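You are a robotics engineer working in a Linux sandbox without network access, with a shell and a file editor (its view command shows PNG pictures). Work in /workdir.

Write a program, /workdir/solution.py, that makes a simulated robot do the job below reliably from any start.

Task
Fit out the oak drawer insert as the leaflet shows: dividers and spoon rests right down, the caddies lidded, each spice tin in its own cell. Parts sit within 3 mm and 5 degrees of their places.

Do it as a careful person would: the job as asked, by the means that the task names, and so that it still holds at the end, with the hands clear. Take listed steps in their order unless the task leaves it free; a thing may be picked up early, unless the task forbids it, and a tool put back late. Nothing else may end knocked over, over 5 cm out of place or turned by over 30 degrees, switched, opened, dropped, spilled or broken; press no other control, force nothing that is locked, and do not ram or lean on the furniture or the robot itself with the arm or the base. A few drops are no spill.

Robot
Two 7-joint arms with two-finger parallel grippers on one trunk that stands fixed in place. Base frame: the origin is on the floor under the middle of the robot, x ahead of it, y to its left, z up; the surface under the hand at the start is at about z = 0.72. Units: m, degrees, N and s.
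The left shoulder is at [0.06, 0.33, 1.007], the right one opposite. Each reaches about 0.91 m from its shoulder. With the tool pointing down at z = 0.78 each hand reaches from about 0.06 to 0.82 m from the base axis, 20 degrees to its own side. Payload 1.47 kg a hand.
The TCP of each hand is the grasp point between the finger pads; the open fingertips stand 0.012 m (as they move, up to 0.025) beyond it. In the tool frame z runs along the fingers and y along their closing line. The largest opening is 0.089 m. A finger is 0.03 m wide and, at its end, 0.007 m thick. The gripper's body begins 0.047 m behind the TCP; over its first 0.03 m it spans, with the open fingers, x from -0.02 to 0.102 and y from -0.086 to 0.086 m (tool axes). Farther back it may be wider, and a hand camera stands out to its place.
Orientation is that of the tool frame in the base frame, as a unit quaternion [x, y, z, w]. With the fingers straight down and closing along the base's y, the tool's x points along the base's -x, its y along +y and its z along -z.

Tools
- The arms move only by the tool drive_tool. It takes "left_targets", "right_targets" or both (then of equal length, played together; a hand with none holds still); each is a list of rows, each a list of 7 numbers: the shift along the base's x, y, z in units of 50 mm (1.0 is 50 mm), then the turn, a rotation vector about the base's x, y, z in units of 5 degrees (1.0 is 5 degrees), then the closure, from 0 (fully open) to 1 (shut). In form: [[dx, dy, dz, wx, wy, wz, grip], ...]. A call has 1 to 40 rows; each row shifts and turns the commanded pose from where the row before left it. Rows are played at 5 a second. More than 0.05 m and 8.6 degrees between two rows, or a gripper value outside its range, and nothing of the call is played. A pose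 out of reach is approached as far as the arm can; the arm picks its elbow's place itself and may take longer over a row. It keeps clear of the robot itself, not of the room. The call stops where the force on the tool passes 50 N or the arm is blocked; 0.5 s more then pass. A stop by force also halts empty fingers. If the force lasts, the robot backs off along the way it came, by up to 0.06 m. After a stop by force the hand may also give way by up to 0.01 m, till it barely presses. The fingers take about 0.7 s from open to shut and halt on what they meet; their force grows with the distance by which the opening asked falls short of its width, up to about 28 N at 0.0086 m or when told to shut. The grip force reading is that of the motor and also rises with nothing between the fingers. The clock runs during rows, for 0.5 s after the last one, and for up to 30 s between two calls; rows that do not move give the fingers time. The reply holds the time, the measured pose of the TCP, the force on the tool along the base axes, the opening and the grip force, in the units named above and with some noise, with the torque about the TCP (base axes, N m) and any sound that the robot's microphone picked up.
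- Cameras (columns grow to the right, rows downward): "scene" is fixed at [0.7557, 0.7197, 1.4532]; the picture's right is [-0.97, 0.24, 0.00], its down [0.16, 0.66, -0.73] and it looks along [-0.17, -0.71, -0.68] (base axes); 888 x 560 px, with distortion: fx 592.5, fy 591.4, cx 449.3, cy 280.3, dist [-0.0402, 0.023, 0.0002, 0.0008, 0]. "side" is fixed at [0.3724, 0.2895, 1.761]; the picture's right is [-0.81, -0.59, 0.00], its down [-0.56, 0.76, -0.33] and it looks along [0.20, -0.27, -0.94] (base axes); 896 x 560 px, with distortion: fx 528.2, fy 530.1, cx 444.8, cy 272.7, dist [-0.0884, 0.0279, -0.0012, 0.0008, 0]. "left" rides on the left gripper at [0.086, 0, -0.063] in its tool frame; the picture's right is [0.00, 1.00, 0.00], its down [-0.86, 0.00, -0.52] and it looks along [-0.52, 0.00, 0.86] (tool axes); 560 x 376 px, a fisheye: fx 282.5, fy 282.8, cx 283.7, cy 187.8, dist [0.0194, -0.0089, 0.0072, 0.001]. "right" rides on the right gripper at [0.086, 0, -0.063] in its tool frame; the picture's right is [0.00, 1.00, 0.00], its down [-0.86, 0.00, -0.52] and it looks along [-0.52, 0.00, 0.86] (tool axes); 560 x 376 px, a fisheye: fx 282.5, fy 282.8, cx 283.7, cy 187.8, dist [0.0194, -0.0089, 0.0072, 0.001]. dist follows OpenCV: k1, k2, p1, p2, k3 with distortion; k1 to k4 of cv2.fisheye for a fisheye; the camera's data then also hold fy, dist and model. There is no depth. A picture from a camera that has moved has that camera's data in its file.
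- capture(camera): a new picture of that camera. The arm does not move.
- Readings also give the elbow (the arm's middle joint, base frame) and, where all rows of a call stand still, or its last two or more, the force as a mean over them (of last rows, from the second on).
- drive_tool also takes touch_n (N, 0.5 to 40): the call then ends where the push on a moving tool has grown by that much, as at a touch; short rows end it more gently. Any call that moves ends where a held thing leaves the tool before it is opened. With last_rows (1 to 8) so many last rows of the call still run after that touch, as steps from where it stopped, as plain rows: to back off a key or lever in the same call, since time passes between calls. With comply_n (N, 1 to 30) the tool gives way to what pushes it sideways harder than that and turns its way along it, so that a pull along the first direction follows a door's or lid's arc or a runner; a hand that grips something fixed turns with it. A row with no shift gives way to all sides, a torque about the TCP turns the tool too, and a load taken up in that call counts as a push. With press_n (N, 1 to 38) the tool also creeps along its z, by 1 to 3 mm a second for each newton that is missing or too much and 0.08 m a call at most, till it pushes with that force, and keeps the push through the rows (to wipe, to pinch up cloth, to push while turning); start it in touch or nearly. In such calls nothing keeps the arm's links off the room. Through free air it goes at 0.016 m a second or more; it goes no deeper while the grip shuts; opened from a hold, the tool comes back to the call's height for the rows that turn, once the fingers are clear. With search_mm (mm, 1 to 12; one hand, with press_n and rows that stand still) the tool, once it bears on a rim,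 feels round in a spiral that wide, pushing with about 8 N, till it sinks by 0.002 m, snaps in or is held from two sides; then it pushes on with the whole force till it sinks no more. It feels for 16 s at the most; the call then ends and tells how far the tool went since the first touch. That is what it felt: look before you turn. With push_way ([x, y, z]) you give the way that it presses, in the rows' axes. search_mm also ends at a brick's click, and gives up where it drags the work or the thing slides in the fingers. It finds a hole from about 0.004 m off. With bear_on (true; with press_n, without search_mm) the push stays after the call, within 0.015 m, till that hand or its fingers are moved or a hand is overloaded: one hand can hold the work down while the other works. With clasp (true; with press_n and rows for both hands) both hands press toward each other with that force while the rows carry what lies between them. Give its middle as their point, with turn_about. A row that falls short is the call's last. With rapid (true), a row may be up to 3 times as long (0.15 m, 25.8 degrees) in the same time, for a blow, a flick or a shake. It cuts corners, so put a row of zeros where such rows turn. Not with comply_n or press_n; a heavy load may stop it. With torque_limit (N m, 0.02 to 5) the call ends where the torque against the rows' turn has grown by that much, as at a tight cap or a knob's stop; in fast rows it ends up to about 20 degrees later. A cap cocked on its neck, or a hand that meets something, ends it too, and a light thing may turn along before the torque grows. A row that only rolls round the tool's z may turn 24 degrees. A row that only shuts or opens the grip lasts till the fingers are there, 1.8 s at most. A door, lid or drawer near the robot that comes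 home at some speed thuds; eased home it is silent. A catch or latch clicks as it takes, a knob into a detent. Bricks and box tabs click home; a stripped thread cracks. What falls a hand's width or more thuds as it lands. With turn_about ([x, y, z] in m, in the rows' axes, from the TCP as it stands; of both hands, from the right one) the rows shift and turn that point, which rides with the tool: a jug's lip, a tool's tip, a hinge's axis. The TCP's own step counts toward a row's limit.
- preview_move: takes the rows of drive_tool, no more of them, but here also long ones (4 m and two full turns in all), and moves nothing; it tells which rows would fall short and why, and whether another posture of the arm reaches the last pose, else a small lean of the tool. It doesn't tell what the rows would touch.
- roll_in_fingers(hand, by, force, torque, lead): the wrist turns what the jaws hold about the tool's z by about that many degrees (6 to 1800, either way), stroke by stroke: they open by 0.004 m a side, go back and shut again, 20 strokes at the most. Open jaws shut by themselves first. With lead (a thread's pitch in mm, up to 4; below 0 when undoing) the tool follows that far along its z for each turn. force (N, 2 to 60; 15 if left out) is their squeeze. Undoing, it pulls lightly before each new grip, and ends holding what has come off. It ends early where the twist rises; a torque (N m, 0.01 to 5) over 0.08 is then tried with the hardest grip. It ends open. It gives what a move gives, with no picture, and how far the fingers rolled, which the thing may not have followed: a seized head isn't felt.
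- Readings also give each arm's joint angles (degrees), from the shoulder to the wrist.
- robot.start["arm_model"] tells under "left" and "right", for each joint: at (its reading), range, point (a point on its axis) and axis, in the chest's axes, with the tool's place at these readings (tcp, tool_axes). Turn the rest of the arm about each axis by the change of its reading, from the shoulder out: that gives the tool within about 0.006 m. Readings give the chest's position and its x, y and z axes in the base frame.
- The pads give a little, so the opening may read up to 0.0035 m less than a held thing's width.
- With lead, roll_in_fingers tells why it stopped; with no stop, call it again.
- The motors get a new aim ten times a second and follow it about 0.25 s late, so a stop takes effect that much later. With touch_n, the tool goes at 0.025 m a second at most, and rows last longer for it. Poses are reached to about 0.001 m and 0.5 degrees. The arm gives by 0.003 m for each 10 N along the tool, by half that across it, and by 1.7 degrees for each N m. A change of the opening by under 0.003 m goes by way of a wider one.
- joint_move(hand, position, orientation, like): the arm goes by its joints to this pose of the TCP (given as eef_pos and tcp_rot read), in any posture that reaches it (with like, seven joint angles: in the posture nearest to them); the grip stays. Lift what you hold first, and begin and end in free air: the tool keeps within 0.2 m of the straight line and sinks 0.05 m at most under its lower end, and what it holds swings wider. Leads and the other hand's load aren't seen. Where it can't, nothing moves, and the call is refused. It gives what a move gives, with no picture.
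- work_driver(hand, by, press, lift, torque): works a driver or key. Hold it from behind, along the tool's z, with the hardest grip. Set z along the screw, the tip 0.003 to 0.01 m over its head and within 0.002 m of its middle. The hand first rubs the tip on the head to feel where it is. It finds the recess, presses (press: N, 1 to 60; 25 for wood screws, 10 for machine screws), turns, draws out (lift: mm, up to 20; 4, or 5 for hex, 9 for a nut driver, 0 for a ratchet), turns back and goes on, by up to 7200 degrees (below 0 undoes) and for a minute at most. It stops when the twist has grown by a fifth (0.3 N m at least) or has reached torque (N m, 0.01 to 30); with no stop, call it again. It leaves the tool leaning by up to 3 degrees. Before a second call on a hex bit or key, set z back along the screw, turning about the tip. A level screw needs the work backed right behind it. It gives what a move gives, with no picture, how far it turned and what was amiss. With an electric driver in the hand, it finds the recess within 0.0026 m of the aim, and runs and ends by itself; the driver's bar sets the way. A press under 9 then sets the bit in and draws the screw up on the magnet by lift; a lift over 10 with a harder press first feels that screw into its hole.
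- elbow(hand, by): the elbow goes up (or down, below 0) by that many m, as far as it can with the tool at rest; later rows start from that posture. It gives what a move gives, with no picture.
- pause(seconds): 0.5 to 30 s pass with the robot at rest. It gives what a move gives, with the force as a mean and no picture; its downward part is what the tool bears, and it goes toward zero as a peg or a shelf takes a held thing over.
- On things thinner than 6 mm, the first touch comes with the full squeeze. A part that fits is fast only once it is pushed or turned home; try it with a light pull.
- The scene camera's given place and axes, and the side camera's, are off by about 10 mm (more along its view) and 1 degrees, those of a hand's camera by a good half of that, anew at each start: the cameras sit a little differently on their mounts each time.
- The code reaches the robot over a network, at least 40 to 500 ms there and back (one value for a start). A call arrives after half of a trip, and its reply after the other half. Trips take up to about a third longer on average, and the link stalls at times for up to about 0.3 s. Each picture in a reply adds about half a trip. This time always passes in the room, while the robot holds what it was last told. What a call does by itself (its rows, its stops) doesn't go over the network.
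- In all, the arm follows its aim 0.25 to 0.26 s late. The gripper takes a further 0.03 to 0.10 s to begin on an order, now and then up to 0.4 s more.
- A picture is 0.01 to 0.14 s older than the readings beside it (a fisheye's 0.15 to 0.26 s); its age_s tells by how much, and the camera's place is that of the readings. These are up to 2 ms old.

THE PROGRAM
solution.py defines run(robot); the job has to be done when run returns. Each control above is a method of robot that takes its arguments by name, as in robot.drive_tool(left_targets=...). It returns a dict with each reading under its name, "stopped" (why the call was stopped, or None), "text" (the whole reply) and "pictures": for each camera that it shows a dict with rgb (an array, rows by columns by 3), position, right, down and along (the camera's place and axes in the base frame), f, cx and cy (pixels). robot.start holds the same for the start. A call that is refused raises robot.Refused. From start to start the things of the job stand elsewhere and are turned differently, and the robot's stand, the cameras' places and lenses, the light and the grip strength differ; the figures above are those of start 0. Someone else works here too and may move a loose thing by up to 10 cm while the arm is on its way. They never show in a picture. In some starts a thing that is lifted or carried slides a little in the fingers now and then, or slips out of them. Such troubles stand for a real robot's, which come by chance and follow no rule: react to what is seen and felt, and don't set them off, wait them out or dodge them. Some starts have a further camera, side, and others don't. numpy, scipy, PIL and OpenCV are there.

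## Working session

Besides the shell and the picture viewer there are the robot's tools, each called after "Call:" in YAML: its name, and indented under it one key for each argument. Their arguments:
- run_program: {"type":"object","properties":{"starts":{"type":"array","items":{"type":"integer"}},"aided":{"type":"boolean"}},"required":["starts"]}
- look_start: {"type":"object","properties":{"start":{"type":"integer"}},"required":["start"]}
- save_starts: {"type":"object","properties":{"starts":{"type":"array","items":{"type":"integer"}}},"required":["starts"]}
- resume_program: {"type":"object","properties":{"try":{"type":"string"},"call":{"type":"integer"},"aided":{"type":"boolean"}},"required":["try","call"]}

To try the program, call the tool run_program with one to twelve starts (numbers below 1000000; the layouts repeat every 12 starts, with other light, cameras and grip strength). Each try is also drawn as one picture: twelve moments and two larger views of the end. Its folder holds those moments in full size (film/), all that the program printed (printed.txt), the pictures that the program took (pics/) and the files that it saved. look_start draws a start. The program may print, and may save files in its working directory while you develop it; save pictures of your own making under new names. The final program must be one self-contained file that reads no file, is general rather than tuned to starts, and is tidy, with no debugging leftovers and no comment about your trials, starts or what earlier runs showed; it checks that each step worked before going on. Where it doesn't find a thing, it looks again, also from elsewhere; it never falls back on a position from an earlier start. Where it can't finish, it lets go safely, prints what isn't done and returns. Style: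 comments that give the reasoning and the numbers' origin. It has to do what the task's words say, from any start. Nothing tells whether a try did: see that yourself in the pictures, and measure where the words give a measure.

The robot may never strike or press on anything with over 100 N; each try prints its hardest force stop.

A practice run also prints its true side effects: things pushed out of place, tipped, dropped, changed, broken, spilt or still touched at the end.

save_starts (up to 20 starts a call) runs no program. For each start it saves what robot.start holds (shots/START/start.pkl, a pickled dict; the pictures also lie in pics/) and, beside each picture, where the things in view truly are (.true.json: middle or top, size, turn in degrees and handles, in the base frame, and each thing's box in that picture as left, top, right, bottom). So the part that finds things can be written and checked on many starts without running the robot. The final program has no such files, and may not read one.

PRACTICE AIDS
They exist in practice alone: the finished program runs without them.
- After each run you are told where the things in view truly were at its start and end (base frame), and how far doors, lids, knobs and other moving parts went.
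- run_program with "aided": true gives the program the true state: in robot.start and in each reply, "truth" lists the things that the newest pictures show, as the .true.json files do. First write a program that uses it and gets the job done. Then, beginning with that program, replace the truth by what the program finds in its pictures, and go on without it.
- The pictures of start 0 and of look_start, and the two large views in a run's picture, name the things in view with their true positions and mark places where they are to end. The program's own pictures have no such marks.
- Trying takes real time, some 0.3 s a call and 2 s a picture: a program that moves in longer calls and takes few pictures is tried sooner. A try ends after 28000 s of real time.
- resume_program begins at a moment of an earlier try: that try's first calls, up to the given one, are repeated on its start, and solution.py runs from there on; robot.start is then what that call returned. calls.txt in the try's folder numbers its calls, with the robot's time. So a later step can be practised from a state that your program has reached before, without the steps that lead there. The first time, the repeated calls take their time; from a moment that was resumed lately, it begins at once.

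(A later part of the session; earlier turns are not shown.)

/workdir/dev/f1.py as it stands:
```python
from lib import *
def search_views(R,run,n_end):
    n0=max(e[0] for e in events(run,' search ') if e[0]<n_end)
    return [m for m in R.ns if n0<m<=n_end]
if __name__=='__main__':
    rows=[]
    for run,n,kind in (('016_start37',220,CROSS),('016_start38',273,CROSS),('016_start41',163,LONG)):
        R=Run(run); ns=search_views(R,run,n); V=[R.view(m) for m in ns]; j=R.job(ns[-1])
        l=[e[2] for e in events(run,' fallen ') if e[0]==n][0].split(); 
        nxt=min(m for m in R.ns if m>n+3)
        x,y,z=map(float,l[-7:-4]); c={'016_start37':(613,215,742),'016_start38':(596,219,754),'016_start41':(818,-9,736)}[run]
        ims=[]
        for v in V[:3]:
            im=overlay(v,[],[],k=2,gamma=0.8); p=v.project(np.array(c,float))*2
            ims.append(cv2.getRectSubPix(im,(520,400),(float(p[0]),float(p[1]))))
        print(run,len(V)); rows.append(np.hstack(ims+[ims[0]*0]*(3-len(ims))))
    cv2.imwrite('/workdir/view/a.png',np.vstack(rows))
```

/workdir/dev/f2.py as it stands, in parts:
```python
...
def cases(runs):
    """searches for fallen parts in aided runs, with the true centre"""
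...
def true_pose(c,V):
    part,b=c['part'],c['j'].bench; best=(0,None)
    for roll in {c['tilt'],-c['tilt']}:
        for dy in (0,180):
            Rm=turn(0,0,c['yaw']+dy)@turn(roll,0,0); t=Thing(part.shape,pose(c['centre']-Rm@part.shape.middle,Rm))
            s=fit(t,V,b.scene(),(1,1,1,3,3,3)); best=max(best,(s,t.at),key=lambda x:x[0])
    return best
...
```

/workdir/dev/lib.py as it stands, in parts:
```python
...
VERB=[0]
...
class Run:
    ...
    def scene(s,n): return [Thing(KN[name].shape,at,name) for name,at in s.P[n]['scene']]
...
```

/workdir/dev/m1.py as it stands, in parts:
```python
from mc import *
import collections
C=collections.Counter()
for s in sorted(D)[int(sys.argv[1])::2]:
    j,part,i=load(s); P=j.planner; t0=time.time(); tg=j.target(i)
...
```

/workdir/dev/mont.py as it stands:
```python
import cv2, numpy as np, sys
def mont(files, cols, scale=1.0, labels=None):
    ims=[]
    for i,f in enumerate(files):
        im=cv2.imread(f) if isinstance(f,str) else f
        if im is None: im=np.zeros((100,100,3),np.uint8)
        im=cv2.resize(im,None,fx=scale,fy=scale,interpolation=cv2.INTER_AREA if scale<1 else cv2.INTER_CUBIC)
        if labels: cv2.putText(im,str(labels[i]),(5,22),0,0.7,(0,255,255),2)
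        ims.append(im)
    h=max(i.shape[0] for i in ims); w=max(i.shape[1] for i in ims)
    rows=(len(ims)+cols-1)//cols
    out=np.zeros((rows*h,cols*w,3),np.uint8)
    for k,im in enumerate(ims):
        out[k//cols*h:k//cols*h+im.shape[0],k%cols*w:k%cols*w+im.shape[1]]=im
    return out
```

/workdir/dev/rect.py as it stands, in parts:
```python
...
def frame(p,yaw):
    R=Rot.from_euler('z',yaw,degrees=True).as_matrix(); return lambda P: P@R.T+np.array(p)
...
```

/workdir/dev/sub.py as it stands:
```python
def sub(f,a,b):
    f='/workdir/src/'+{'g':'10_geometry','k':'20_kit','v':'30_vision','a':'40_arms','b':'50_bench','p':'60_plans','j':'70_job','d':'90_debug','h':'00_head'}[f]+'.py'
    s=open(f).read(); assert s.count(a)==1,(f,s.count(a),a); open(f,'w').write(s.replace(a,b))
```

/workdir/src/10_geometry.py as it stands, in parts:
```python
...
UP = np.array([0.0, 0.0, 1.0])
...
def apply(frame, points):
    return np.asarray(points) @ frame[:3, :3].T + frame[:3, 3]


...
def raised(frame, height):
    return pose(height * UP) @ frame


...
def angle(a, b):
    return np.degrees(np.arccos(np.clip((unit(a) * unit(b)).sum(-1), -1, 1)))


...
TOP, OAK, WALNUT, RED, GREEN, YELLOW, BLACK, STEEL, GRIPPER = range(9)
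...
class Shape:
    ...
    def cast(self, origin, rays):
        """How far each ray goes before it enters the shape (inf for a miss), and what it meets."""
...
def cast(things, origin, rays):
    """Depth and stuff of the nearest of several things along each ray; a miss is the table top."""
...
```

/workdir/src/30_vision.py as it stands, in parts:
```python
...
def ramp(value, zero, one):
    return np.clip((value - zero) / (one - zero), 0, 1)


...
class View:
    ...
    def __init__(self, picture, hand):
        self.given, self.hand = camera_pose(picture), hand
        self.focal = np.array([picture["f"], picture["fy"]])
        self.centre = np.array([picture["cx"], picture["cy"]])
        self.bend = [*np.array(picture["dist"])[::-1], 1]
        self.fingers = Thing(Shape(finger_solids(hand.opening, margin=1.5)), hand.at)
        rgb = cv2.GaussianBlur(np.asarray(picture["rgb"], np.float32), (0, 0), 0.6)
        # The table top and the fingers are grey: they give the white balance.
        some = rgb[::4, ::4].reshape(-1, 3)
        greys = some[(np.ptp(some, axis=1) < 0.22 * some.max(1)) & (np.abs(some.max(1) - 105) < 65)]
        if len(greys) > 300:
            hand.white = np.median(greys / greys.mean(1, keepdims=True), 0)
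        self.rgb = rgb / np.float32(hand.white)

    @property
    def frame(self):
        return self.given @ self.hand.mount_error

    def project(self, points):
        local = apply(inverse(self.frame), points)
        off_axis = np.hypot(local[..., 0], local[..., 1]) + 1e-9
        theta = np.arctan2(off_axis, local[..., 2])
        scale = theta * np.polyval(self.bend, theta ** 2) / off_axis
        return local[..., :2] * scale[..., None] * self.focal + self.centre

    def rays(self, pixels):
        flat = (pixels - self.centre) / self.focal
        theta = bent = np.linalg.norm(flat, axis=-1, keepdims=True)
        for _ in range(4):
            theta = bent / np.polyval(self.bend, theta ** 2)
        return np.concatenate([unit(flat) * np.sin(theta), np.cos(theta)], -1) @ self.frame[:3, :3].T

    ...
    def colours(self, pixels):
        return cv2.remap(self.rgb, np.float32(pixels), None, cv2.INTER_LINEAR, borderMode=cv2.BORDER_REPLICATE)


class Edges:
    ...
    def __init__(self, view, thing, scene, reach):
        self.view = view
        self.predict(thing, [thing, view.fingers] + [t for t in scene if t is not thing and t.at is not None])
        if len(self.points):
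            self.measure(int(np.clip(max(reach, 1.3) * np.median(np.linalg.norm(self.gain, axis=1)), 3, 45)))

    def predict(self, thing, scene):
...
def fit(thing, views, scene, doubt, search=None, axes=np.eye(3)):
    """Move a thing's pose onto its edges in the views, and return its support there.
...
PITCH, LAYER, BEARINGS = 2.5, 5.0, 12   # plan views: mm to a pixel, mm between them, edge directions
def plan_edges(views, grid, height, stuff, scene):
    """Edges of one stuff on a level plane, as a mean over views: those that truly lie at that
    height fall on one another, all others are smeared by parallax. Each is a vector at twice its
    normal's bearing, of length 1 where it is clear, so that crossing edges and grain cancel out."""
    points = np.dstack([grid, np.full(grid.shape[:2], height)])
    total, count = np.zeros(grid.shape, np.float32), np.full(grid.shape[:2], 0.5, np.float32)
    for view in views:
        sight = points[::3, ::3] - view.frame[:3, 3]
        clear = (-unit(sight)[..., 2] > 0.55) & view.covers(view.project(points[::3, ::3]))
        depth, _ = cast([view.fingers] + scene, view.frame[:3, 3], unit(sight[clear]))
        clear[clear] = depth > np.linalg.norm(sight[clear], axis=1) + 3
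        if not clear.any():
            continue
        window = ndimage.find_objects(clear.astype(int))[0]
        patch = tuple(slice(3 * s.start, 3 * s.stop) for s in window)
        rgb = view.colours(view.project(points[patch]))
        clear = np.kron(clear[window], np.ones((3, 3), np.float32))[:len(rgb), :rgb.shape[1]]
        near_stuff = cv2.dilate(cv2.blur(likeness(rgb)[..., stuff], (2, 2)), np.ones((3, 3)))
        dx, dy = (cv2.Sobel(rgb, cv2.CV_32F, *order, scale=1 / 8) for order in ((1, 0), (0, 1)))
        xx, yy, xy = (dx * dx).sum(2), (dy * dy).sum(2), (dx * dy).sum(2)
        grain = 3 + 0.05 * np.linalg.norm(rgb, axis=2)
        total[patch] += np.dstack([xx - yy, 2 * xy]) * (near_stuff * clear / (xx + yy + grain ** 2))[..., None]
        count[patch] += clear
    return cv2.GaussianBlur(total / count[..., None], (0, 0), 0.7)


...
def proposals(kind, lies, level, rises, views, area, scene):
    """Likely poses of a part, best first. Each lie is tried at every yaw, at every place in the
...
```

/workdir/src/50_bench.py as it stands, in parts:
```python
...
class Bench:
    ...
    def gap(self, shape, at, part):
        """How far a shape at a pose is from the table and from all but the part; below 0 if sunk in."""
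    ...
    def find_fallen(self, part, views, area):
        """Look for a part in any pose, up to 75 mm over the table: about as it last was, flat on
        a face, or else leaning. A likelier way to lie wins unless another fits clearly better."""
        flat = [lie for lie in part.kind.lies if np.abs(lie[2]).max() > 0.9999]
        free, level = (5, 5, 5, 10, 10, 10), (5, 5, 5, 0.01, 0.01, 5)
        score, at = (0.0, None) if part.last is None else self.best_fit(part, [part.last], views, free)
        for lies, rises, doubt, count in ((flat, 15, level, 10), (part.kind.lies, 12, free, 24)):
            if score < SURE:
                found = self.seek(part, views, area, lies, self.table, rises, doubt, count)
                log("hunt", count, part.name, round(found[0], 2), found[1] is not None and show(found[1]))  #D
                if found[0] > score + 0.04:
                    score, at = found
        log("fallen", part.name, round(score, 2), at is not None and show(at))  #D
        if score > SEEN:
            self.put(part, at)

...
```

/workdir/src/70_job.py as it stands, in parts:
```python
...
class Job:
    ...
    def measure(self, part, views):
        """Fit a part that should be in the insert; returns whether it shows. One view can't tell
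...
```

```bash
cd /workdir/dev; python3 - <<'E'
from sub import sub
sub('g',"import collections\n","import collections\nimport copy\n")
sub('v','''        self.rgb = rgb / np.float32(hand.white)
''','''        self.rgb = rgb / np.float32(hand.white)
        self.to_known = np.full(rgb.shape[:2], 99, np.float32)

    def knowing(self, scene):
        """The same view, with each pixel's distance from the edges that known things account for.
        Their creases and outlines are where the depth, taken at every other pixel, has a kink."""
        size, view = self.rgb.shape[1::-1], copy.copy(self)
        pixels = np.dstack(np.meshgrid(*(np.arange(0.5, n, 2) for n in size)))
        depth = np.minimum(cast(scene, self.frame[:3, 3], self.rays(pixels).reshape(-1, 3))[0], 999).reshape(pixels.shape[:2])
        smooth = cv2.resize(np.uint8(np.abs(cv2.Laplacian(depth, -1)) < depth / 300), size, interpolation=cv2.INTER_NEAREST)
        view.to_known = cv2.distanceTransform(smooth, cv2.DIST_L2, 3)
        return view

    def novelty(self, pixels, width):
        """0 on an edge of a known thing, and 1 from width pixels off."""
        return ramp(cv2.remap(self.to_known, np.float32(pixels), None, cv2.INTER_LINEAR), width - 2, width)
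''')
sub('v','''        rgb = view.colours(view.project(points[patch]))
        clear = np.kron(clear[window], np.ones((3, 3), np.float32))[:len(rgb), :rgb.shape[1]]
''','''        pixels = view.project(points[patch])
        rgb = view.colours(pixels)
        clear = np.kron(clear[window], np.ones((3, 3), np.float32))[:len(rgb), :rgb.shape[1]] * view.novelty(pixels, 3)
''')
sub('v','''        if len(self.points):
            self.measure(''','''        if len(self.points):
            self.weight *= 0.2 + 0.8 * view.novelty(self.pixels[None], 2)[0]
            self.measure(''')
sub('b','''        free, level = (5, 5, 5, 10, 10, 10), (5, 5, 5, 0.01, 0.01, 5)
''','''        free, level = (5, 5, 5, 10, 10, 10), (5, 5, 5, 0.01, 0.01, 5)
        # The insert and the racks have many long oak edges, on which a divider would seem to fit.
        views = [view.knowing(self.scene()) for view in views]
''')
E
cat > f3.py <<'E'
from f2 import *
import lib
k=int(sys.argv[1]); 
for i,c in enumerate(cases(sys.argv[2:])):
    if i%2!=k: continue
    V=[c['R'].view(m) for m in c['ns']]; b=c['j'].bench; part=c['part']; t0=time.time()
    s,at=true_pose(c,[v.knowing(b.scene()) for v in V])
    L=[]; VERB[0]=0; lib.log=lambda *a: L.append(a)
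    b.find_fallen(part,V,np.array([c['spot'][:2]-130,c['spot'][:2]+130]))
    f=[a for a in L if a[0] in('hunt',)]
    err=None if part.at is None else (np.linalg.norm(part.middle-c['centre']).round(1),round(angle(part.at[:3,2],UP)-c['tilt']))
    print(c['run'][-2:],c['n'],part.name[:5],c['centre'],c['tilt'],'true %.2f'%s,'hunts',[a[3] for a in f],'err',err,'BAD' if not err or err[0]>3 or abs(err[1])>8 else '','%.0fs'%(time.time()-t0),flush=True)
E
R=$(cd ../runs; ls -d 016*); (timeout 570 python3 f3.py 0 $R > /tmp/a0 2>&1 & timeout 570 python3 f3.py 1 $R > /tmp/a1 2>&1; wait); sort /tmp/a0 /tmp/a1
```

```text
35 237 cross [606. 204. 798.] 0 true 0.71 hunts [0.71] err (1.1, 0)  9s
35 522 lid [ 747. -398.  733.] 0 true 0.73 hunts [0.72] err (0.7, 0)  4s
35 681 curry [ 447. -228.  751.] 0 true 0.75 hunts [0.75] err (0.5, 0)  7s
36 230 cross [598. 188. 798.] 0 true 0.85 hunts [0.85] err (0.5, 0)  10s
36 521 lid [ 723. -233.  733.] 0 true 0.66 hunts [0.66] err (1.1, 0)  4s
37 204 cross [613. 215. 742.] 0 true 0.77 hunts [0.29, 0.32] err None BAD 33s
37 220 cross [613. 215. 742.] 0 true 0.70 hunts [0.33, 0.37] err None BAD 31s
38 241 cross [596. 219. 754.] 33 true 0.75 hunts [0.25, 0.23] err None BAD 26s
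38 256 cross [596. 219. 754.] 33 true 0.73 hunts [0.25, 0.35] err None BAD 28s
39 204 cross [609. 114. 780.] 90 true 0.85 hunts [0.85] err (1.4, 0)  8s
39 397 spoon [581. 164. 786.] 90 true 0.59 hunts [0.59, 0.59] err (1.1, 0)  18s
39 617 lid [ 765. -232.  733.] 0 true 0.73 hunts [0.72] err (1.4, 0)  4s
40 152 long  [793. -15. 743.] 90 true 0.63 hunts [0.63] err (0.4, 0)  7s
40 300 cross [611. 268. 761.] 0 true 0.83 hunts [0.83] err (0.4, 0)  7s
41 149 long  [818.  -9. 736.] 124 true 0.83 hunts [0.5, 0.59] err (33.7, 33) BAD 47s
41 169 long  [818.  -9. 736.] 124 true 0.91 hunts [0.45, 0.62] err (31.0, 51) BAD 43s
42 239 cross [615. 277. 761.] 0 true 0.88 hunts [0.88] err (0.5, 0)  7s
42 498 lid [ 691. -102.  803.] 0 true 0.75 hunts [0.75] err (0.3, 0)  5s
```

```bash
cd /workdir/dev; cat > f4.py <<'E'
from f2 import *
for i,c in enumerate(cases(sys.argv[1:])):
    b=c['j'].bench; part=c['part']; kind=part.kind
    V=[c['R'].view(m).knowing(b.scene()) for m in c['ns']]; s,T=true_pose(c,V); area=np.array([c['spot'][:2]-130,c['spot'][:2]+130])
    flat=[l for l in kind.lies if np.abs(l[2]).max()>0.9999]
    for lies,r in ((flat,15),(kind.lies,12)):
        t0=time.time(); P=proposals(kind,lies,b.table,r,V,area,b.scene()); dt=time.time()-t0
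        d=[np.linalg.norm(apply(at,kind.shape.middle)-c['centre']) for at in P]
        near=[k for k in range(len(P)) if d[k]<12][:4]
        print(c['run'][-2:],c['n'],len(lies),len(P),'%.0fs'%dt,[(k,round(d[k]),round(angle(P[k][:3,2],UP)),b.gap(kind.shape,raised(P[k],3),part)<0) for k in near],'top',[(apply(at,kind.shape.middle).round().astype(int).tolist(),round(angle(at[:3,2],UP))) for at in P[:2]],flush=True)
E
(python3 f4.py 016_start37 > /tmp/a0 2>&1 & python3 f4.py 016_start38 016_start41 > /tmp/a1 2>&1; wait); cat /tmp/a0 /tmp/a1
```

```text
37 204 3 663 2s [(36, 11, 0, False), (55, 10, 180, False), (77, 10, 180, True), (91, 9, 180, False)] top [([498, 96, 742], 0), ([568, 96, 802], 0)]
37 204 47 15321 10s [(330, 11, 0, False), (561, 10, 180, False), (932, 10, 180, False), (1098, 9, 180, False)] top [([498, 98, 742], 0), ([570, 106, 813], 9)]
37 220 3 663 2s [(18, 12, 0, False), (42, 11, 0, False), (50, 9, 0, False), (51, 10, 180, False)] top [([498, 88, 742], 0), ([570, 92, 807], 0)]
37 220 47 15321 10s [(98, 12, 0, False), (312, 11, 0, False), (557, 10, 180, False), (615, 9, 0, False)] top [([498, 88, 742], 0), ([568, 85, 808], 9)]
38 241 3 663 2s [(35, 11, 0, True), (164, 11, 180, True)] top [([620, 62, 767], 0), ([620, 55, 762], 0)]
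38 241 47 15321 10s [(126, 5, 24, False), (157, 8, 23, False), (223, 4, 24, False), (236, 7, 24, False)] top [([620, 62, 767], 0), ([557, 68, 762], 23)]
38 256 3 663 2s [(16, 11, 0, False), (17, 10, 0, True), (31, 11, 0, True), (35, 9, 0, False)] top [([504, 90, 777], 0), ([484, 88, 742], 0)]
38 256 47 15321 10s [(62, 7, 24, False), (82, 11, 0, False), (99, 10, 0, True), (144, 7, 24, False)] top [([490, 85, 762], 23), ([504, 112, 778], 9)]
41 149 4 2448 3s [(343, 9, 90, False), (366, 6, 90, False), (398, 9, 0, False), (406, 9, 90, False)] top [([796, -33, 757], 180), ([796, -10, 757], 180)]
41 149 92 56580 32s [(45, 11, 157, False), (94, 10, 68, False), (172, 10, 157, False), (208, 10, 112, False)] top [([796, -33, 757], 180), ([796, -53, 757], 180)]
41 169 4 2448 3s [(16, 12, 180, False), (303, 7, 90, True), (306, 11, 90, True), (325, 11, 90, True)] top [([806, -11, 742], 180), ([803, -64, 757], 180)]
41 169 92 56580 31s [(7, 7, 157, False), (12, 9, 68, False), (50, 9, 157, False), (176, 11, 112, False)] top [([813, -26, 742], 157), ([813, -26, 742], 157)]
```

```bash
cd /workdir/dev; cat > f5.py <<'E'
from f2 import *
ims=[]
for c,h in zip([c for c in cases(['016_start37','016_start38','016_start41']) if c['n'] in (204,241,149)],(765,772,752)):
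    b=c['j'].bench; V0=[c['R'].view(m) for m in c['ns']]; V=[v.knowing(b.scene()) for v in V0]
    grid=c['spot'][:2]-220+PITCH*np.stack(np.meshgrid(np.arange(176),np.arange(176)),-1)
    row=[]
    for VV in (V0,V):
        e=plan_edges(VV,grid,h,OAK,b.scene()); row.append(cv2.cvtColor(cv2.resize(np.uint8(np.clip(np.linalg.norm(e,axis=2)*400,0,255)),(376,376)),8))
    im=np.uint8(np.clip(V[-1].rgb[:,:,::-1]*1.2,0,255)); im[V[-1].to_known<0.5]=(255,0,0); row.append(im)
    ims.append(np.hstack(row))
cv2.imwrite('/workdir/view/a.png',np.vstack(ims))
E
python3 f5.py
```

```text
(no output)
```

View /workdir/view/a.png

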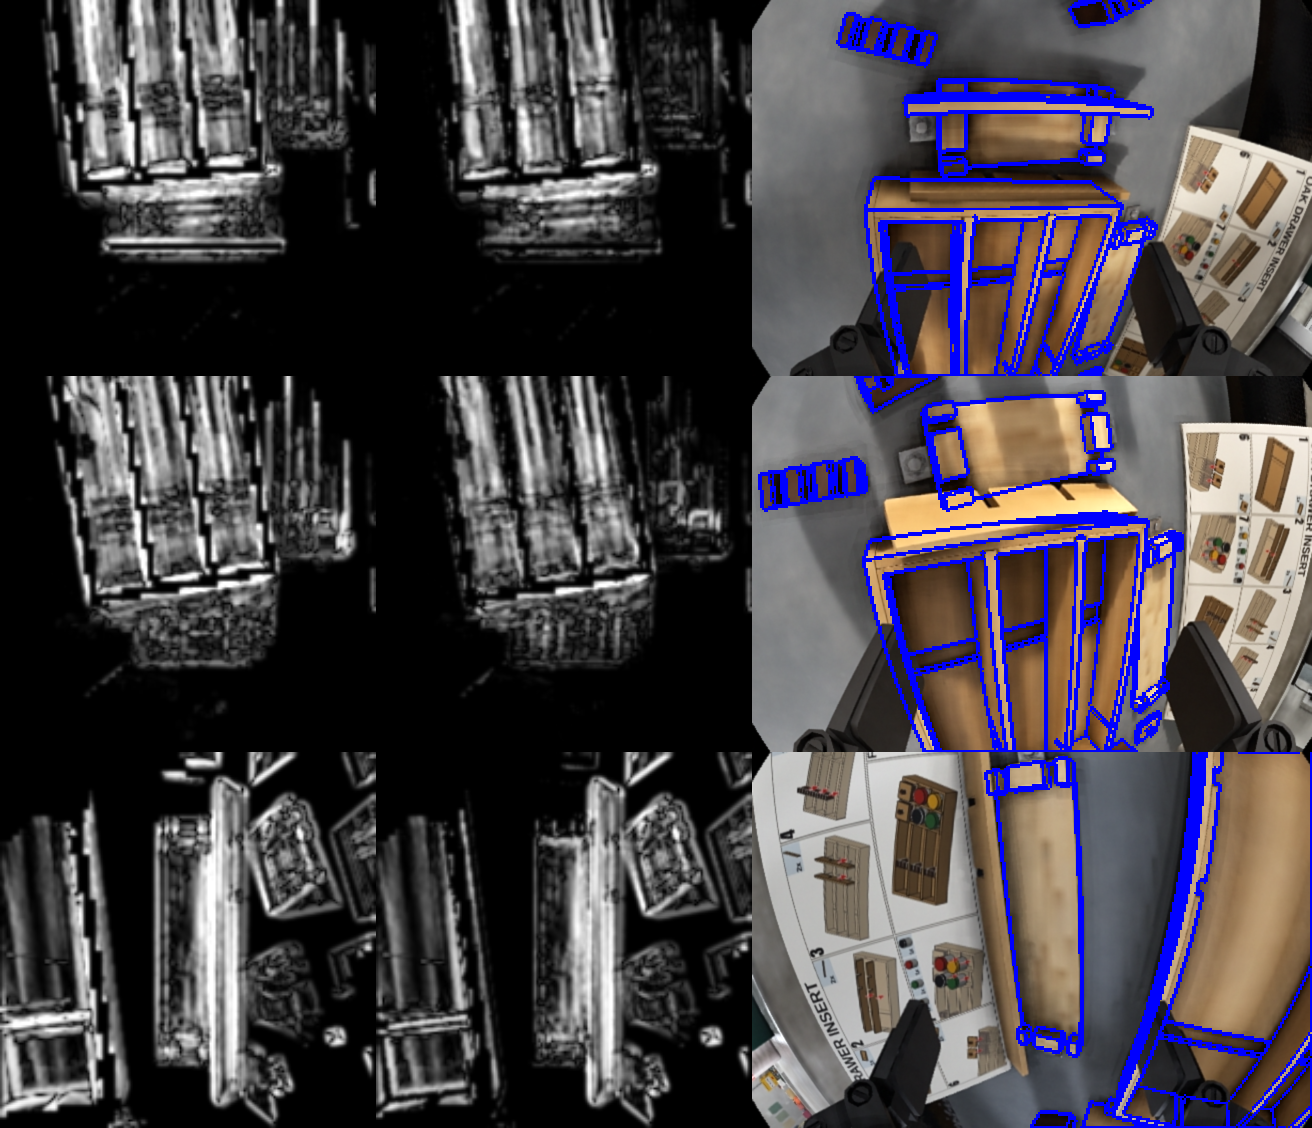

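```bash
cd /workdir; ls; wc -l src/*.py; cat build.sh; ls runs dev
```

```text
build.sh
dev
keep_010.py
lg
pics
raw
runs
shots
solution.py
src
src_010
start0
view
     1 src/00_head.py
   199 src/10_geometry.py
   192 src/20_kit.py
   325 src/30_vision.py
   203 src/40_arms.py
   179 src/50_bench.py
   223 src/60_plans.py
   517 src/70_job.py
    48 src/90_debug.py
  1887 total
#!/bin/bash
cd /workdir
if [ "$1" = final ]; then cat src/0*.py src/[1-8]*.py | grep -v '  #D$' > solution.py; else cat src/[0-9]*.py > solution.py; fi
python3 -c "import ast;ast.parse(open('solution.py').read())"
dev:
base.py
cal0.pkl
cal1.pkl
cal10.pkl
cal11.pkl
cal2.pkl
cal3.pkl
cal4.pkl
cal5.pkl
cal6.pkl
cal7.pkl
cal8.pkl
cal9.pkl
cam.py
colours.py
colours2.py
drop.py
drops0.pkl
drops180.pkl
ex1.py
ex2.py
ex3.py
ex4.py
ex5.py
f1.py
f2.py
f3.py
f4.py
f5.py
fit0.py
lib.py
m1.py
m2.py
m3.py
m4.py
m5.py
mc.py
mont.py
parts0.pkl
parts1.pkl
parts10.pkl
parts11.pkl
parts2.pkl
parts3.pkl
parts4.pkl
parts5.pkl
parts6.pkl
parts7.pkl
parts8.pkl
parts9.pkl
rect.py
score.py
st.py
sub.py
t1.py
t10.py
t11.py
t12.py
t13.py
t2.py
t3.py
t4.py
t5.py
t6.py
t7.py
t8.py
t9.py
w1.py
w2.py
w3.py
x0.pkl

runs:
002_start0
003_start0
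005_start0
005_start12
006_start0
006_start11
006_start12
006_start3
006_start5
006_start7
006_start8
006_start9
007_start0
007_start1
007_start10
007_start11
007_start2
007_start3
007_start4
007_start5
007_start6
007_start7
007_start8
007_start9
008_start0
008_start10
008_start3
009_start1
009_start10
009_start3
009_start8
010_start0
010_start1
010_start11
010_start12
010_start3
010_start8
011_start0
012_start0
012_start8
013_start11
013_start12
013_start13
013_start14
014_start15
014_start16
014_start17
014_start18
014_start19
014_start20
014_start21
014_start22
015_start23
015_start24
015_start25
015_start26
015_start27
015_start28
015_start29
015_start30
015_start31
015_start32
015_start33
015_start34
016_start35
016_start36
016_start37
016_start38
016_start39
016_start40
016_start41
016_start42
```

```bash
cd /workdir; cat src/00_head.py src/10_geometry.py src/20_kit.py
```

```text
"""Fit out the oak drawer insert as its leaflet shows."""
import collections
import copy
import functools
import itertools

import cv2
import numpy as np
from scipy import ndimage
from scipy.spatial.transform import Rotation

cv2.setNumThreads(1)


# ================================================================ poses

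UP = np.array([0.0, 0.0, 1.0])


def turn(*vector):
    """Rotation matrix of a rotation vector in degrees."""
    return cv2.Rodrigues(np.radians(np.array(vector, float)))[0]


def turn_vector(rotation):
    return Rotation.from_matrix(rotation).as_rotvec(degrees=True)


def pose(place=(0, 0, 0), rotation=np.eye(3)):
    result = np.eye(4)
    result[:3, :3], result[:3, 3] = rotation, place
    return result


def inverse(frame):
    return pose(-frame[:3, 3] @ frame[:3, :3], frame[:3, :3].T)


def apply(frame, points):
    return np.asarray(points) @ frame[:3, :3].T + frame[:3, 3]


def nudged(frame, step, pivot):
    """The frame shifted by step[:3] and turned by step[3:] about a pivot, in base axes."""
    rotation = turn(*step[3:])
    return pose(pivot + step[:3] - rotation @ pivot, rotation) @ frame


def difference(frame, other):
    """The shift and the turn, in base axes, that take the other frame to this one."""
    return np.r_[frame[:3, 3] - other[:3, 3], turn_vector(frame[:3, :3] @ other[:3, :3].T)]


def raised(frame, height):
    return pose(height * UP) @ frame


def unit(vectors):
    return vectors / (np.linalg.norm(vectors, axis=-1, keepdims=True) + 1e-12)


def angle(a, b):
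    return np.degrees(np.arccos(np.clip((unit(a) * unit(b)).sum(-1), -1, 1)))


def bearing(vectors):
    return np.degrees(np.arctan2(vectors[..., 1], vectors[..., 0]))


def wrapped(degrees, period=360):
    return (degrees + period / 2) % period - period / 2


def spread(low, high, pitch):
    """Midpoints of equal steps, about a pitch long, from low to high."""
    count = max(1, round((high - low) / pitch))
    return low + (np.arange(count) + 0.5) * (high - low) / count


# ================================================================ shapes

TOP, OAK, WALNUT, RED, GREEN, YELLOW, BLACK, STEEL, GRIPPER = range(9)


def box(stuff, x, y, z):
    """A solid from its extent along each axis: (from, to), or one number for a centred width."""
    extents = [(-e / 2, e / 2) if np.isscalar(e) else sorted(e) for e in (x, y, z)]
    return stuff, False, extents


def disc(stuff, diameter, z):
    return stuff, True, box(stuff, diameter, diameter, z)[2]


def between(length, gaps, width):
    """The stretches of a centred length that are left between gaps of the given width."""
    ends = [-length / 2, *(g + s * width / 2 for g in gaps for s in (-1, 1)), length / 2]
    return list(zip(ends[::2], ends[1::2]))


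class Shape:
    """A union of boxes and of cylinders along z, with sample points on its convex edges."""

    def __init__(self, solids, pitch=None):
        self.stuff, self.round, extents = map(np.array, zip(*solids))
        self.centres, self.halves = extents.mean(2), np.diff(extents)[..., 0] / 2
        self.low, self.high = extents[..., 0].min(0), extents[..., 1].max(0)
        self.middle, self.size = (self.low + self.high) / 2, self.high - self.low
        self.corners = self.middle + self.size / 2 * list(itertools.product((-1, 1), repeat=3))
        if pitch:
            self.sample_edges(pitch)

    def sample_edges(self, pitch):
        rows = []                       # point, tangent, the two faces' normals, stuff, smooth
        for centre, half, is_round, stuff in zip(self.centres, self.halves, self.round, self.stuff):
            if is_round:
                for yaw, side in itertools.product(spread(0, 360, 57 * pitch / half[0]), (-1, 1)):
                    out, along, _ = turn(0, 0, yaw).T
                    rows.append((centre + out * half[0] + side * half[2] * UP, along, out, side * UP, stuff, False))
                # A cylinder's outline depends on the view: lines every 6 degrees stand for it.
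                for yaw, z in itertools.product(spread(0, 360, 6), spread(-half[2], half[2], pitch)):
                    before, out, after = (turn(0, 0, yaw + d)[:, 0] for d in (-3, 0, 3))
                    rows.append((centre + out * half[0] + z * UP, UP, before, after, stuff, True))
                continue
            for axis, a, b in itertools.product(range(3), (-1, 1), (-1, 1)):
                along, first, second = np.roll(np.eye(3), -axis, 0) * [[1], [a], [b]]
                for s in spread(-half[axis], half[axis], pitch):
                    rows.append((centre + (first + second) * half + s * along, along, first, second, stuff, False))
        points, tangents, first, second, stuff, smooth = map(np.array, zip(*rows))
        # Where solids abut there is no edge: just outside either face must be air.
        inside = np.where(smooth[:, None], 0.0, 0.05)
        keep = ((self.distance(points + 0.2 * first - inside * second) > 0)
                & (self.distance(points + 0.2 * second - inside * first) > 0))
        self.points, self.tangents, self.edge_stuff, self.smooth = (a[keep] for a in (points, tangents, stuff, smooth))
        self.normals = np.stack([first, second], 1)[keep]

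    def distance(self, points):
        """Distance of points from the surface, below zero inside."""
        offset = np.abs(points[:, None] - self.centres)
        radial = np.hypot(offset[:, self.round, 0], offset[:, self.round, 1])
        offset[:, self.round, 0], offset[:, self.round, 1] = radial, 0
        offset -= self.halves
        return (np.linalg.norm(np.maximum(offset, 0), axis=2) + np.minimum(offset.max(2), 0)).min(1)

    def cast(self, origin, rays):
        """How far each ray goes before it enters the shape (inf for a miss), and what it meets."""
        start = origin - self.centres
        slope = 1 / (rays[:, None] + 1e-12)
        enter = -start * slope - self.halves * np.abs(slope)
        leave = -start * slope + self.halves * np.abs(slope)
        for k in np.flatnonzero(self.round):
            flat = (rays[:, :2] ** 2).sum(1) + 1e-12
            closest = -(rays[:, :2] @ start[k, :2]) / flat
            chord = closest ** 2 - (start[k, :2] @ start[k, :2] - self.halves[k, 0] ** 2) / flat
            chord = np.where(chord > 0, np.sqrt(np.abs(chord)), -1)
            enter[:, k, 0], leave[:, k, 0] = closest - chord, closest + chord
        enter, leave = enter.max(2), leave.min(2)
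        depth = np.where((enter < leave) & (enter > 0), enter, np.inf)
        return depth.min(1), self.stuff[depth.argmin(1)]


class Thing:
    """A shape at a pose; the pose is None while its whereabouts are unknown."""

    def __init__(self, shape, at=None, name="", held=False):
        self.shape, self.at, self.name, self.held = shape, at, name, held

    @property
    def middle(self):
        return apply(self.at, self.shape.middle)

    @property
    def corners(self):
        return apply(self.at, self.shape.corners)

    def distance(self, points, limit=8.0):
        """Distance of points from the thing, up to a limit."""
        local, result = apply(inverse(self.at), points), np.full(len(points), limit)
        near = (np.abs(local - self.shape.middle) < self.shape.size / 2 + limit).all(1)
        result[near] = np.minimum(limit, self.shape.distance(local[near]))
        return result

    def beside(self, points):
        """Distance of points from the thing's outline as seen from above, below zero inside."""
        outline = cv2.convexHull(np.float32(self.corners[:, :2]))
        return np.array([-cv2.pointPolygonTest(outline, (float(x), float(y)), True) for x, y in points[:, :2]])


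def cast(things, origin, rays):
    """Depth and stuff of the nearest of several things along each ray; a miss is the table top."""
    depth, stuff = np.full(len(rays), np.inf), np.full(len(rays), TOP)
    for thing in things:
        start, local = apply(inverse(thing.at), origin), rays @ thing.at[:3, :3]
        ends = (np.stack([thing.shape.low, thing.shape.high])[:, None] - start) / (local + 1e-12)
        near = np.flatnonzero(ends.min(0).max(1) < np.minimum(ends.max(0).min(1), depth))
        if len(near):
            found, met = thing.shape.cast(start, local[near])
            closer = found < depth[near]
            depth[near[closer]], stuff[near[closer]] = found[closer], met[closer]
    return depth, stuff


# ================================================================ the kit
# Sizes are measured on the parts. Each part's origin is the middle of its foot, with z up.
# In the insert, u runs along its length toward the cells and v across it.

FLOOR, RIM = 12, 56                     # heights of the insert's floor and of its walls
CHANNEL_U, CHANNEL_DEPTH = -94.3, 6     # the channel in the floor that takes the spoon rests
LONG_V, CROSS_U = (-34.5, 34.5), (55, 124)      # grooves for the dividers
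ROWS_V, CELLS_U = (-69, 0, 69), (89.5, 158.5)   # middles of the 61 mm cells between them
SLOT = 9                                # grooves and notches, for dividers 8 mm thick
PLUG = 6                                # depth of a lid's plug
RACK = 5                                # how high the dividers stand in their racks


def comb(stuff, length, thickness, z, slots, width):
    """The boxes of a board along x that are left between slots."""
    return [box(stuff, x, thickness, z) for x in between(length, slots, width)]


def notched(stuff, length, thickness, back, root, tip, slots, width):
    """A board that is solid from height back to root and notched from there to tip. The notches'
    mouths are chamfered, which a step of 1.1 mm stands for."""
    mouth = tip - 1.1 * np.sign(tip - root)
    return ([box(stuff, length, thickness, (back, root))]
            + comb(stuff, length, thickness, (root, mouth), slots, width)
            + comb(stuff, length, thickness, (mouth, tip), slots, width + 2.2))


def insert_solids():
    """Floor, 6 mm walls, and a 4 mm lining whose gaps are the grooves."""
    solids = [box(OAK, 398, 219, (0, FLOOR - CHANNEL_DEPTH))]
    solids += comb(OAK, 398, 219, (FLOOR - CHANNEL_DEPTH, FLOOR), [CHANNEL_U], 22)
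    for side in (-1, 1):
        solids += [box(OAK, 398, (103.5 * side, 109.5 * side), (0, RIM)),
                   box(OAK, (193 * side, 199 * side), 207, (0, RIM))]
        solids += comb(OAK, 386, (99.5 * side, 103.5 * side), (0, RIM), CROSS_U, SLOT)
        solids += [box(OAK, (189 * side, 193 * side), v, (0, RIM)) for v in between(199, LONG_V, SLOT)]
    return solids


def rack_solids(length, slots):
    """A rack for dividers of that length, which stand on its 5 mm plate in the slots of two bars."""
    width, end = np.ptp(slots) + 30, 0.38 * length
    return [box(OAK, 2 * end, width, (-RACK, 0))] + [box(OAK, (side * end, side * (end - 20)), y, (0, 14))
                                                     for side in (-1, 1) for y in between(width, slots, 10.5)]


def fingertip(opening):
    """How far the tips stand beyond the TCP: the fingers ride on 55 mm cranks, so the
    12 mm given for the open hand grow to 25 mm as it shuts."""
    return np.sqrt(55 ** 2 - (opening / 2 - 9) ** 2) - 30


def finger_solids(opening, margin=0.0):
    """Both fingers in the tool frame: 30 mm wide and 7 mm thick, with a rib from 6 mm up, then a joint."""
    tip, pad = fingertip(opening), opening / 2
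    steps = ((7, -margin, 6), (13, 6 - margin, 40), (30, 40 - margin, 75))
    return [box(GRIPPER, 30 + 2 * margin, (side * pad, side * (pad + thick + margin)), (tip - a, tip - b))
            for side in (-1, 1) for thick, a, b in steps]


def skin(solid, pitch):
    """Points all over the faces of a box."""
    axes = [np.linspace(a, b, int(np.ceil((b - a) / pitch)) + 1) for a, b in solid[2]]
    points = np.array(list(itertools.product(*axes)))
    return points[((points == points.min(0)) | (points == points.max(0))).any(1)]


@functools.lru_cache(None)
def hand_shape(opening):
    """The hand in the tool frame: fingers, knuckles, body, its side box, the camera and the wrist.
    Its points cover the surface, most closely near the tips."""
    solids = finger_solids(opening) + [
        box(GRIPPER, 40, 104 + 0.76 * opening, (fingertip(opening) - 55, -70)),
        box(GRIPPER, 76, 100, (-47, -140)), box(GRIPPER, (-55, -30), 36, (-78, -118)),
        box(GRIPPER, (70, 105), 32, (-63, -97)), box(GRIPPER, 90, 90, (-140, -290))]
    shape = Shape(solids)
    shape.points = np.vstack([skin(s, 4 + (fingertip(opening) - s[2][2][1]) / 6) for s in solids])
    return shape


def spots(x=0, y=0, z=0):
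    return np.array(list(itertools.product(*map(np.atleast_1d, (x, y, z)))), float)


def both_ways(*values):
    return sorted({sign * value for value in values for sign in (-1, 1)})


Grip = collections.namedtuple("Grip", "tool width flaw")
ALONG_X, ALONG_Y, ALONG_Z = (0, 0, 90), (0, 0, 0), (90, 0, 0)       # turns of y onto a closing line


class Kind:
    """A kind of part. period: the turn about z after which it is the same again.
    pinches: where the pads may go, as (closing line, width, places of the pads' middle)."""

    def __init__(self, name, shape, stuff, period, pinches=()):
        self.name, self.shape, self.stuff, self.period, self.pinches = name, shape, stuff, period, pinches
        self.symmetries = np.array([pose(rotation=turn(0, 0, yaw)) for yaw in range(0, 360, period)])

    def grip(self, closing, width, middle, swing):
        """Pads about a point of the part, the tool swung about the closing line. Its flaw grows as
        the contact narrows and as it moves out along the part, and is inf for a grip that won't do."""
        rotation = turn(*closing) @ turn(0, 180 + swing, 0)
        tool = pose(middle + rotation[:, 2] * (8 - fingertip(width)), rotation)     # tips 8 mm past the point
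        pad = apply(tool, skin(box(GRIPPER, 30, (width / 2 - 0.8,) * 2, (-10, fingertip(width))), 1.5))
        touching = pad[self.shape.distance(pad) < 0.5] @ turn(*closing)
        contact = np.ptp(touching, axis=0)[[0, 2]].min() if len(touching) else 0
        if contact < 4.4 or self.shape.distance(apply(tool, hand_shape(width + 5).points)).min() < 1.2:
            return Grip(tool, width, np.inf)
        return Grip(tool, width, 60 / min(contact, 20) + abs(middle[0]) / 12)

    def grips(self):
        swings = both_ways(0, 8, 15, 22, 30, 45, 60, 75, 90, 105, 120, 135, 150, 165) + [180]
        grips = [self.grip(closing, width, middle, swing)
                 for closing, width, middles in self.pinches for middle in middles for swing in swings]
        return [grip for grip in grips if np.isfinite(grip.flaw)]

    def lies(self):
        """The ways that a fallen part may lie, as rotations, those flat on a face first. They are
        22.5 degrees apart, and for a long part so close that its ends are within 8 mm of one."""
        steps = max(4, round(self.shape.size[0] / 20))
        turns = itertools.product(np.arange(16) * 22.5, np.arange(-steps, steps + 1) * 90 / steps)
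        lies = []
        for roll, pitch in sorted(turns, key=lambda t: t[0] % 90 + t[1] % 90):
            lie = turn(0, pitch, 0) @ turn(roll, 0, 0)
            known = [(self.symmetries[:, :3, :3] @ other[2] @ lie[2]).max() for other in lies]
            if np.ptp(self.shape.corners @ lie[2]) < 120 and max(known, default=0) < np.cos(np.radians(60 / steps)):
                lies.append(lie)
        return lies

    def flips(self):
        """The turns about its middle that leave the part's outline much the same, though not the part."""
        size, middle, flips = self.shape.size, pose(self.shape.middle), [np.eye(4)]
        for rotation in Rotation.create_group("O").as_matrix():
            flip = middle @ pose(rotation=rotation) @ inverse(middle)
            if np.abs(np.abs(rotation) @ size - size).max() < 10 and min(self.mismatch(flip, f)[1] for f in flips) > 45:
                flips.append(flip)
        return flips[1:]

    def mismatch(self, at, other):
        """Distance between the middles and angle between two poses, which may differ by a symmetry."""
        change = inverse(other) @ at
        twist = wrapped(turn_vector(change[:3, :3])[2], self.period) if self.period >= 90 else 0
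        return np.linalg.norm(apply(change, self.shape.middle) - self.shape.middle), np.hypot(twist, angle(change[:3, 2], UP))


# Each kind's first pinch is the usual one; the others are for tight spots and for fallen parts.
FLAT = (0, 5.5, 8, 11, 14)              # pads on a lying board, with the tips clear of what it lies on
INSERT = Kind("insert", Shape(insert_solids(), 4), OAK, 360)
LONG = Kind("long divider", Shape(notched(OAK, 384, 8, 0, 22, 44, CROSS_U, SLOT), 3), OAK, 360,
            [(closing, 8, spots(both_ways(0, 35, 85), z=(14, 30))) for closing in (ALONG_Y, (0, 0, 180))]
            + [(closing, 44, spots(both_ways(0, 35, 85), both_ways(*FLAT), 22)) for closing in (ALONG_Z, (-90, 0, 0))])
CROSS = Kind("cross divider", Shape(notched(OAK, 205, 8, 44, 22, 0, LONG_V, SLOT), 2), OAK, 180,
             [(ALONG_Y, 8, spots(both_ways(0, 60, 85), z=(14, 30)))]
             + [(closing, 44, spots(both_ways(0, 60, 85, 100), FLAT, 22)) for closing in (ALONG_Z, (-90, 0, 0))])
REST = Kind("spoon rest", Shape(notched(WALNUT, 58.8, 19.5, 0, 35, 50, (-18, 0, 18), 7.2), 2), WALNUT, 180,
            [(ALONG_Y, 19.5, spots(both_ways(0, 18), z=(14, 28, 34, 44))),
             (ALONG_X, 58.8, spots(0, both_ways(0, 5, 10), (10, 22, 42)))]
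            + [(closing, 50, spots(0, (0, 5, 10), 25)) for closing in (ALONG_Z, (-90, 0, 0))])
CADDY = Kind("caddy", Shape([box(WALNUT, 58, 58, (0, 5))]
                            + [box(WALNUT, 58, (24 * s, 29 * s), (5, 58)) for s in (-1, 1)]
                            + [box(WALNUT, (24 * s, 29 * s), 48, (5, 58)) for s in (-1, 1)], 2), WALNUT, 90,
             [(ALONG_Y, 58, np.r_[spots(z=(2, 16, 30, 42, 54, 56, 58)), spots(both_ways(14, 27), z=29)])]
             + [(closing, 58, spots((0, 14, 27), z=29)) for closing in (ALONG_Z, (-90, 0, 0))])
LID = Kind("lid", Shape([box(OAK, 47, 47, (0, PLUG)), box(OAK, 58, 58, (PLUG, 12)),
                         disc(WALNUT, 15.7, (12, 25.6))], 2), OAK, 90,
           [((0, 0, yaw), 16, spots(z=(22, 24, 26, 27.5))) for yaw in (0, 45)]
           + [(ALONG_Y, 58, spots(both_ways(0, 14, 27), z=(0, 6, 12)))])
TINS = {name: Kind(name + " tin", Shape([disc(STEEL, 52, (0, 1)), disc(STEEL, 54, (1, 48)),
                                         disc(colour, 56, (48, 61)), disc(colour, 54, (61, 62))], 2), colour, 15,
                   [(ALONG_Y, 56, spots(both_ways(0, 8), z=(44, 54, 57, 60.5))), (ALONG_Y, 54, spots(z=(4, 16, 28)))]
                   + [(closing, 62, spots((0, 14, 24), z=31)) for closing in (ALONG_Z, (-90, 0, 0))])
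        for name, colour in (("pepper", BLACK), ("paprika", RED), ("thyme", GREEN), ("curry", YELLOW))}

# The leaflet's steps: each part's place in the insert. Seen with the cells to the right, the
# caddies fill the far row, pepper and paprika the middle one, thyme and curry the near one.
# The tins' step counts as two here: the middle row is checked while fingers still fit in beside it.
Place = collections.namedtuple("Place", "step kind seat")
ACROSS = turn(0, 0, 90)
LEAFLET = ([Place(2, LONG, pose((0, v, FLOOR))) for v in LONG_V]
           + [Place(3, CROSS, pose((u, 0, FLOOR), ACROSS)) for u in CROSS_U[::-1]]
           + [Place(4, REST, pose((CHANNEL_U, v, FLOOR - CHANNEL_DEPTH), ACROSS)) for v in ROWS_V[::-1]]
           + [Place(5, CADDY, pose((u, ROWS_V[2], FLOOR))) for u in CELLS_U]
           + [Place(6, LID, pose((u, ROWS_V[2], FLOOR + 58 - PLUG))) for u in CELLS_U]
           + [Place(8 - row, TINS[name], pose((CELLS_U[column], ROWS_V[row], FLOOR))) for name, column, row
              in (("pepper", 0, 1), ("paprika", 1, 1), ("thyme", 0, 0), ("curry", 1, 0))])
```

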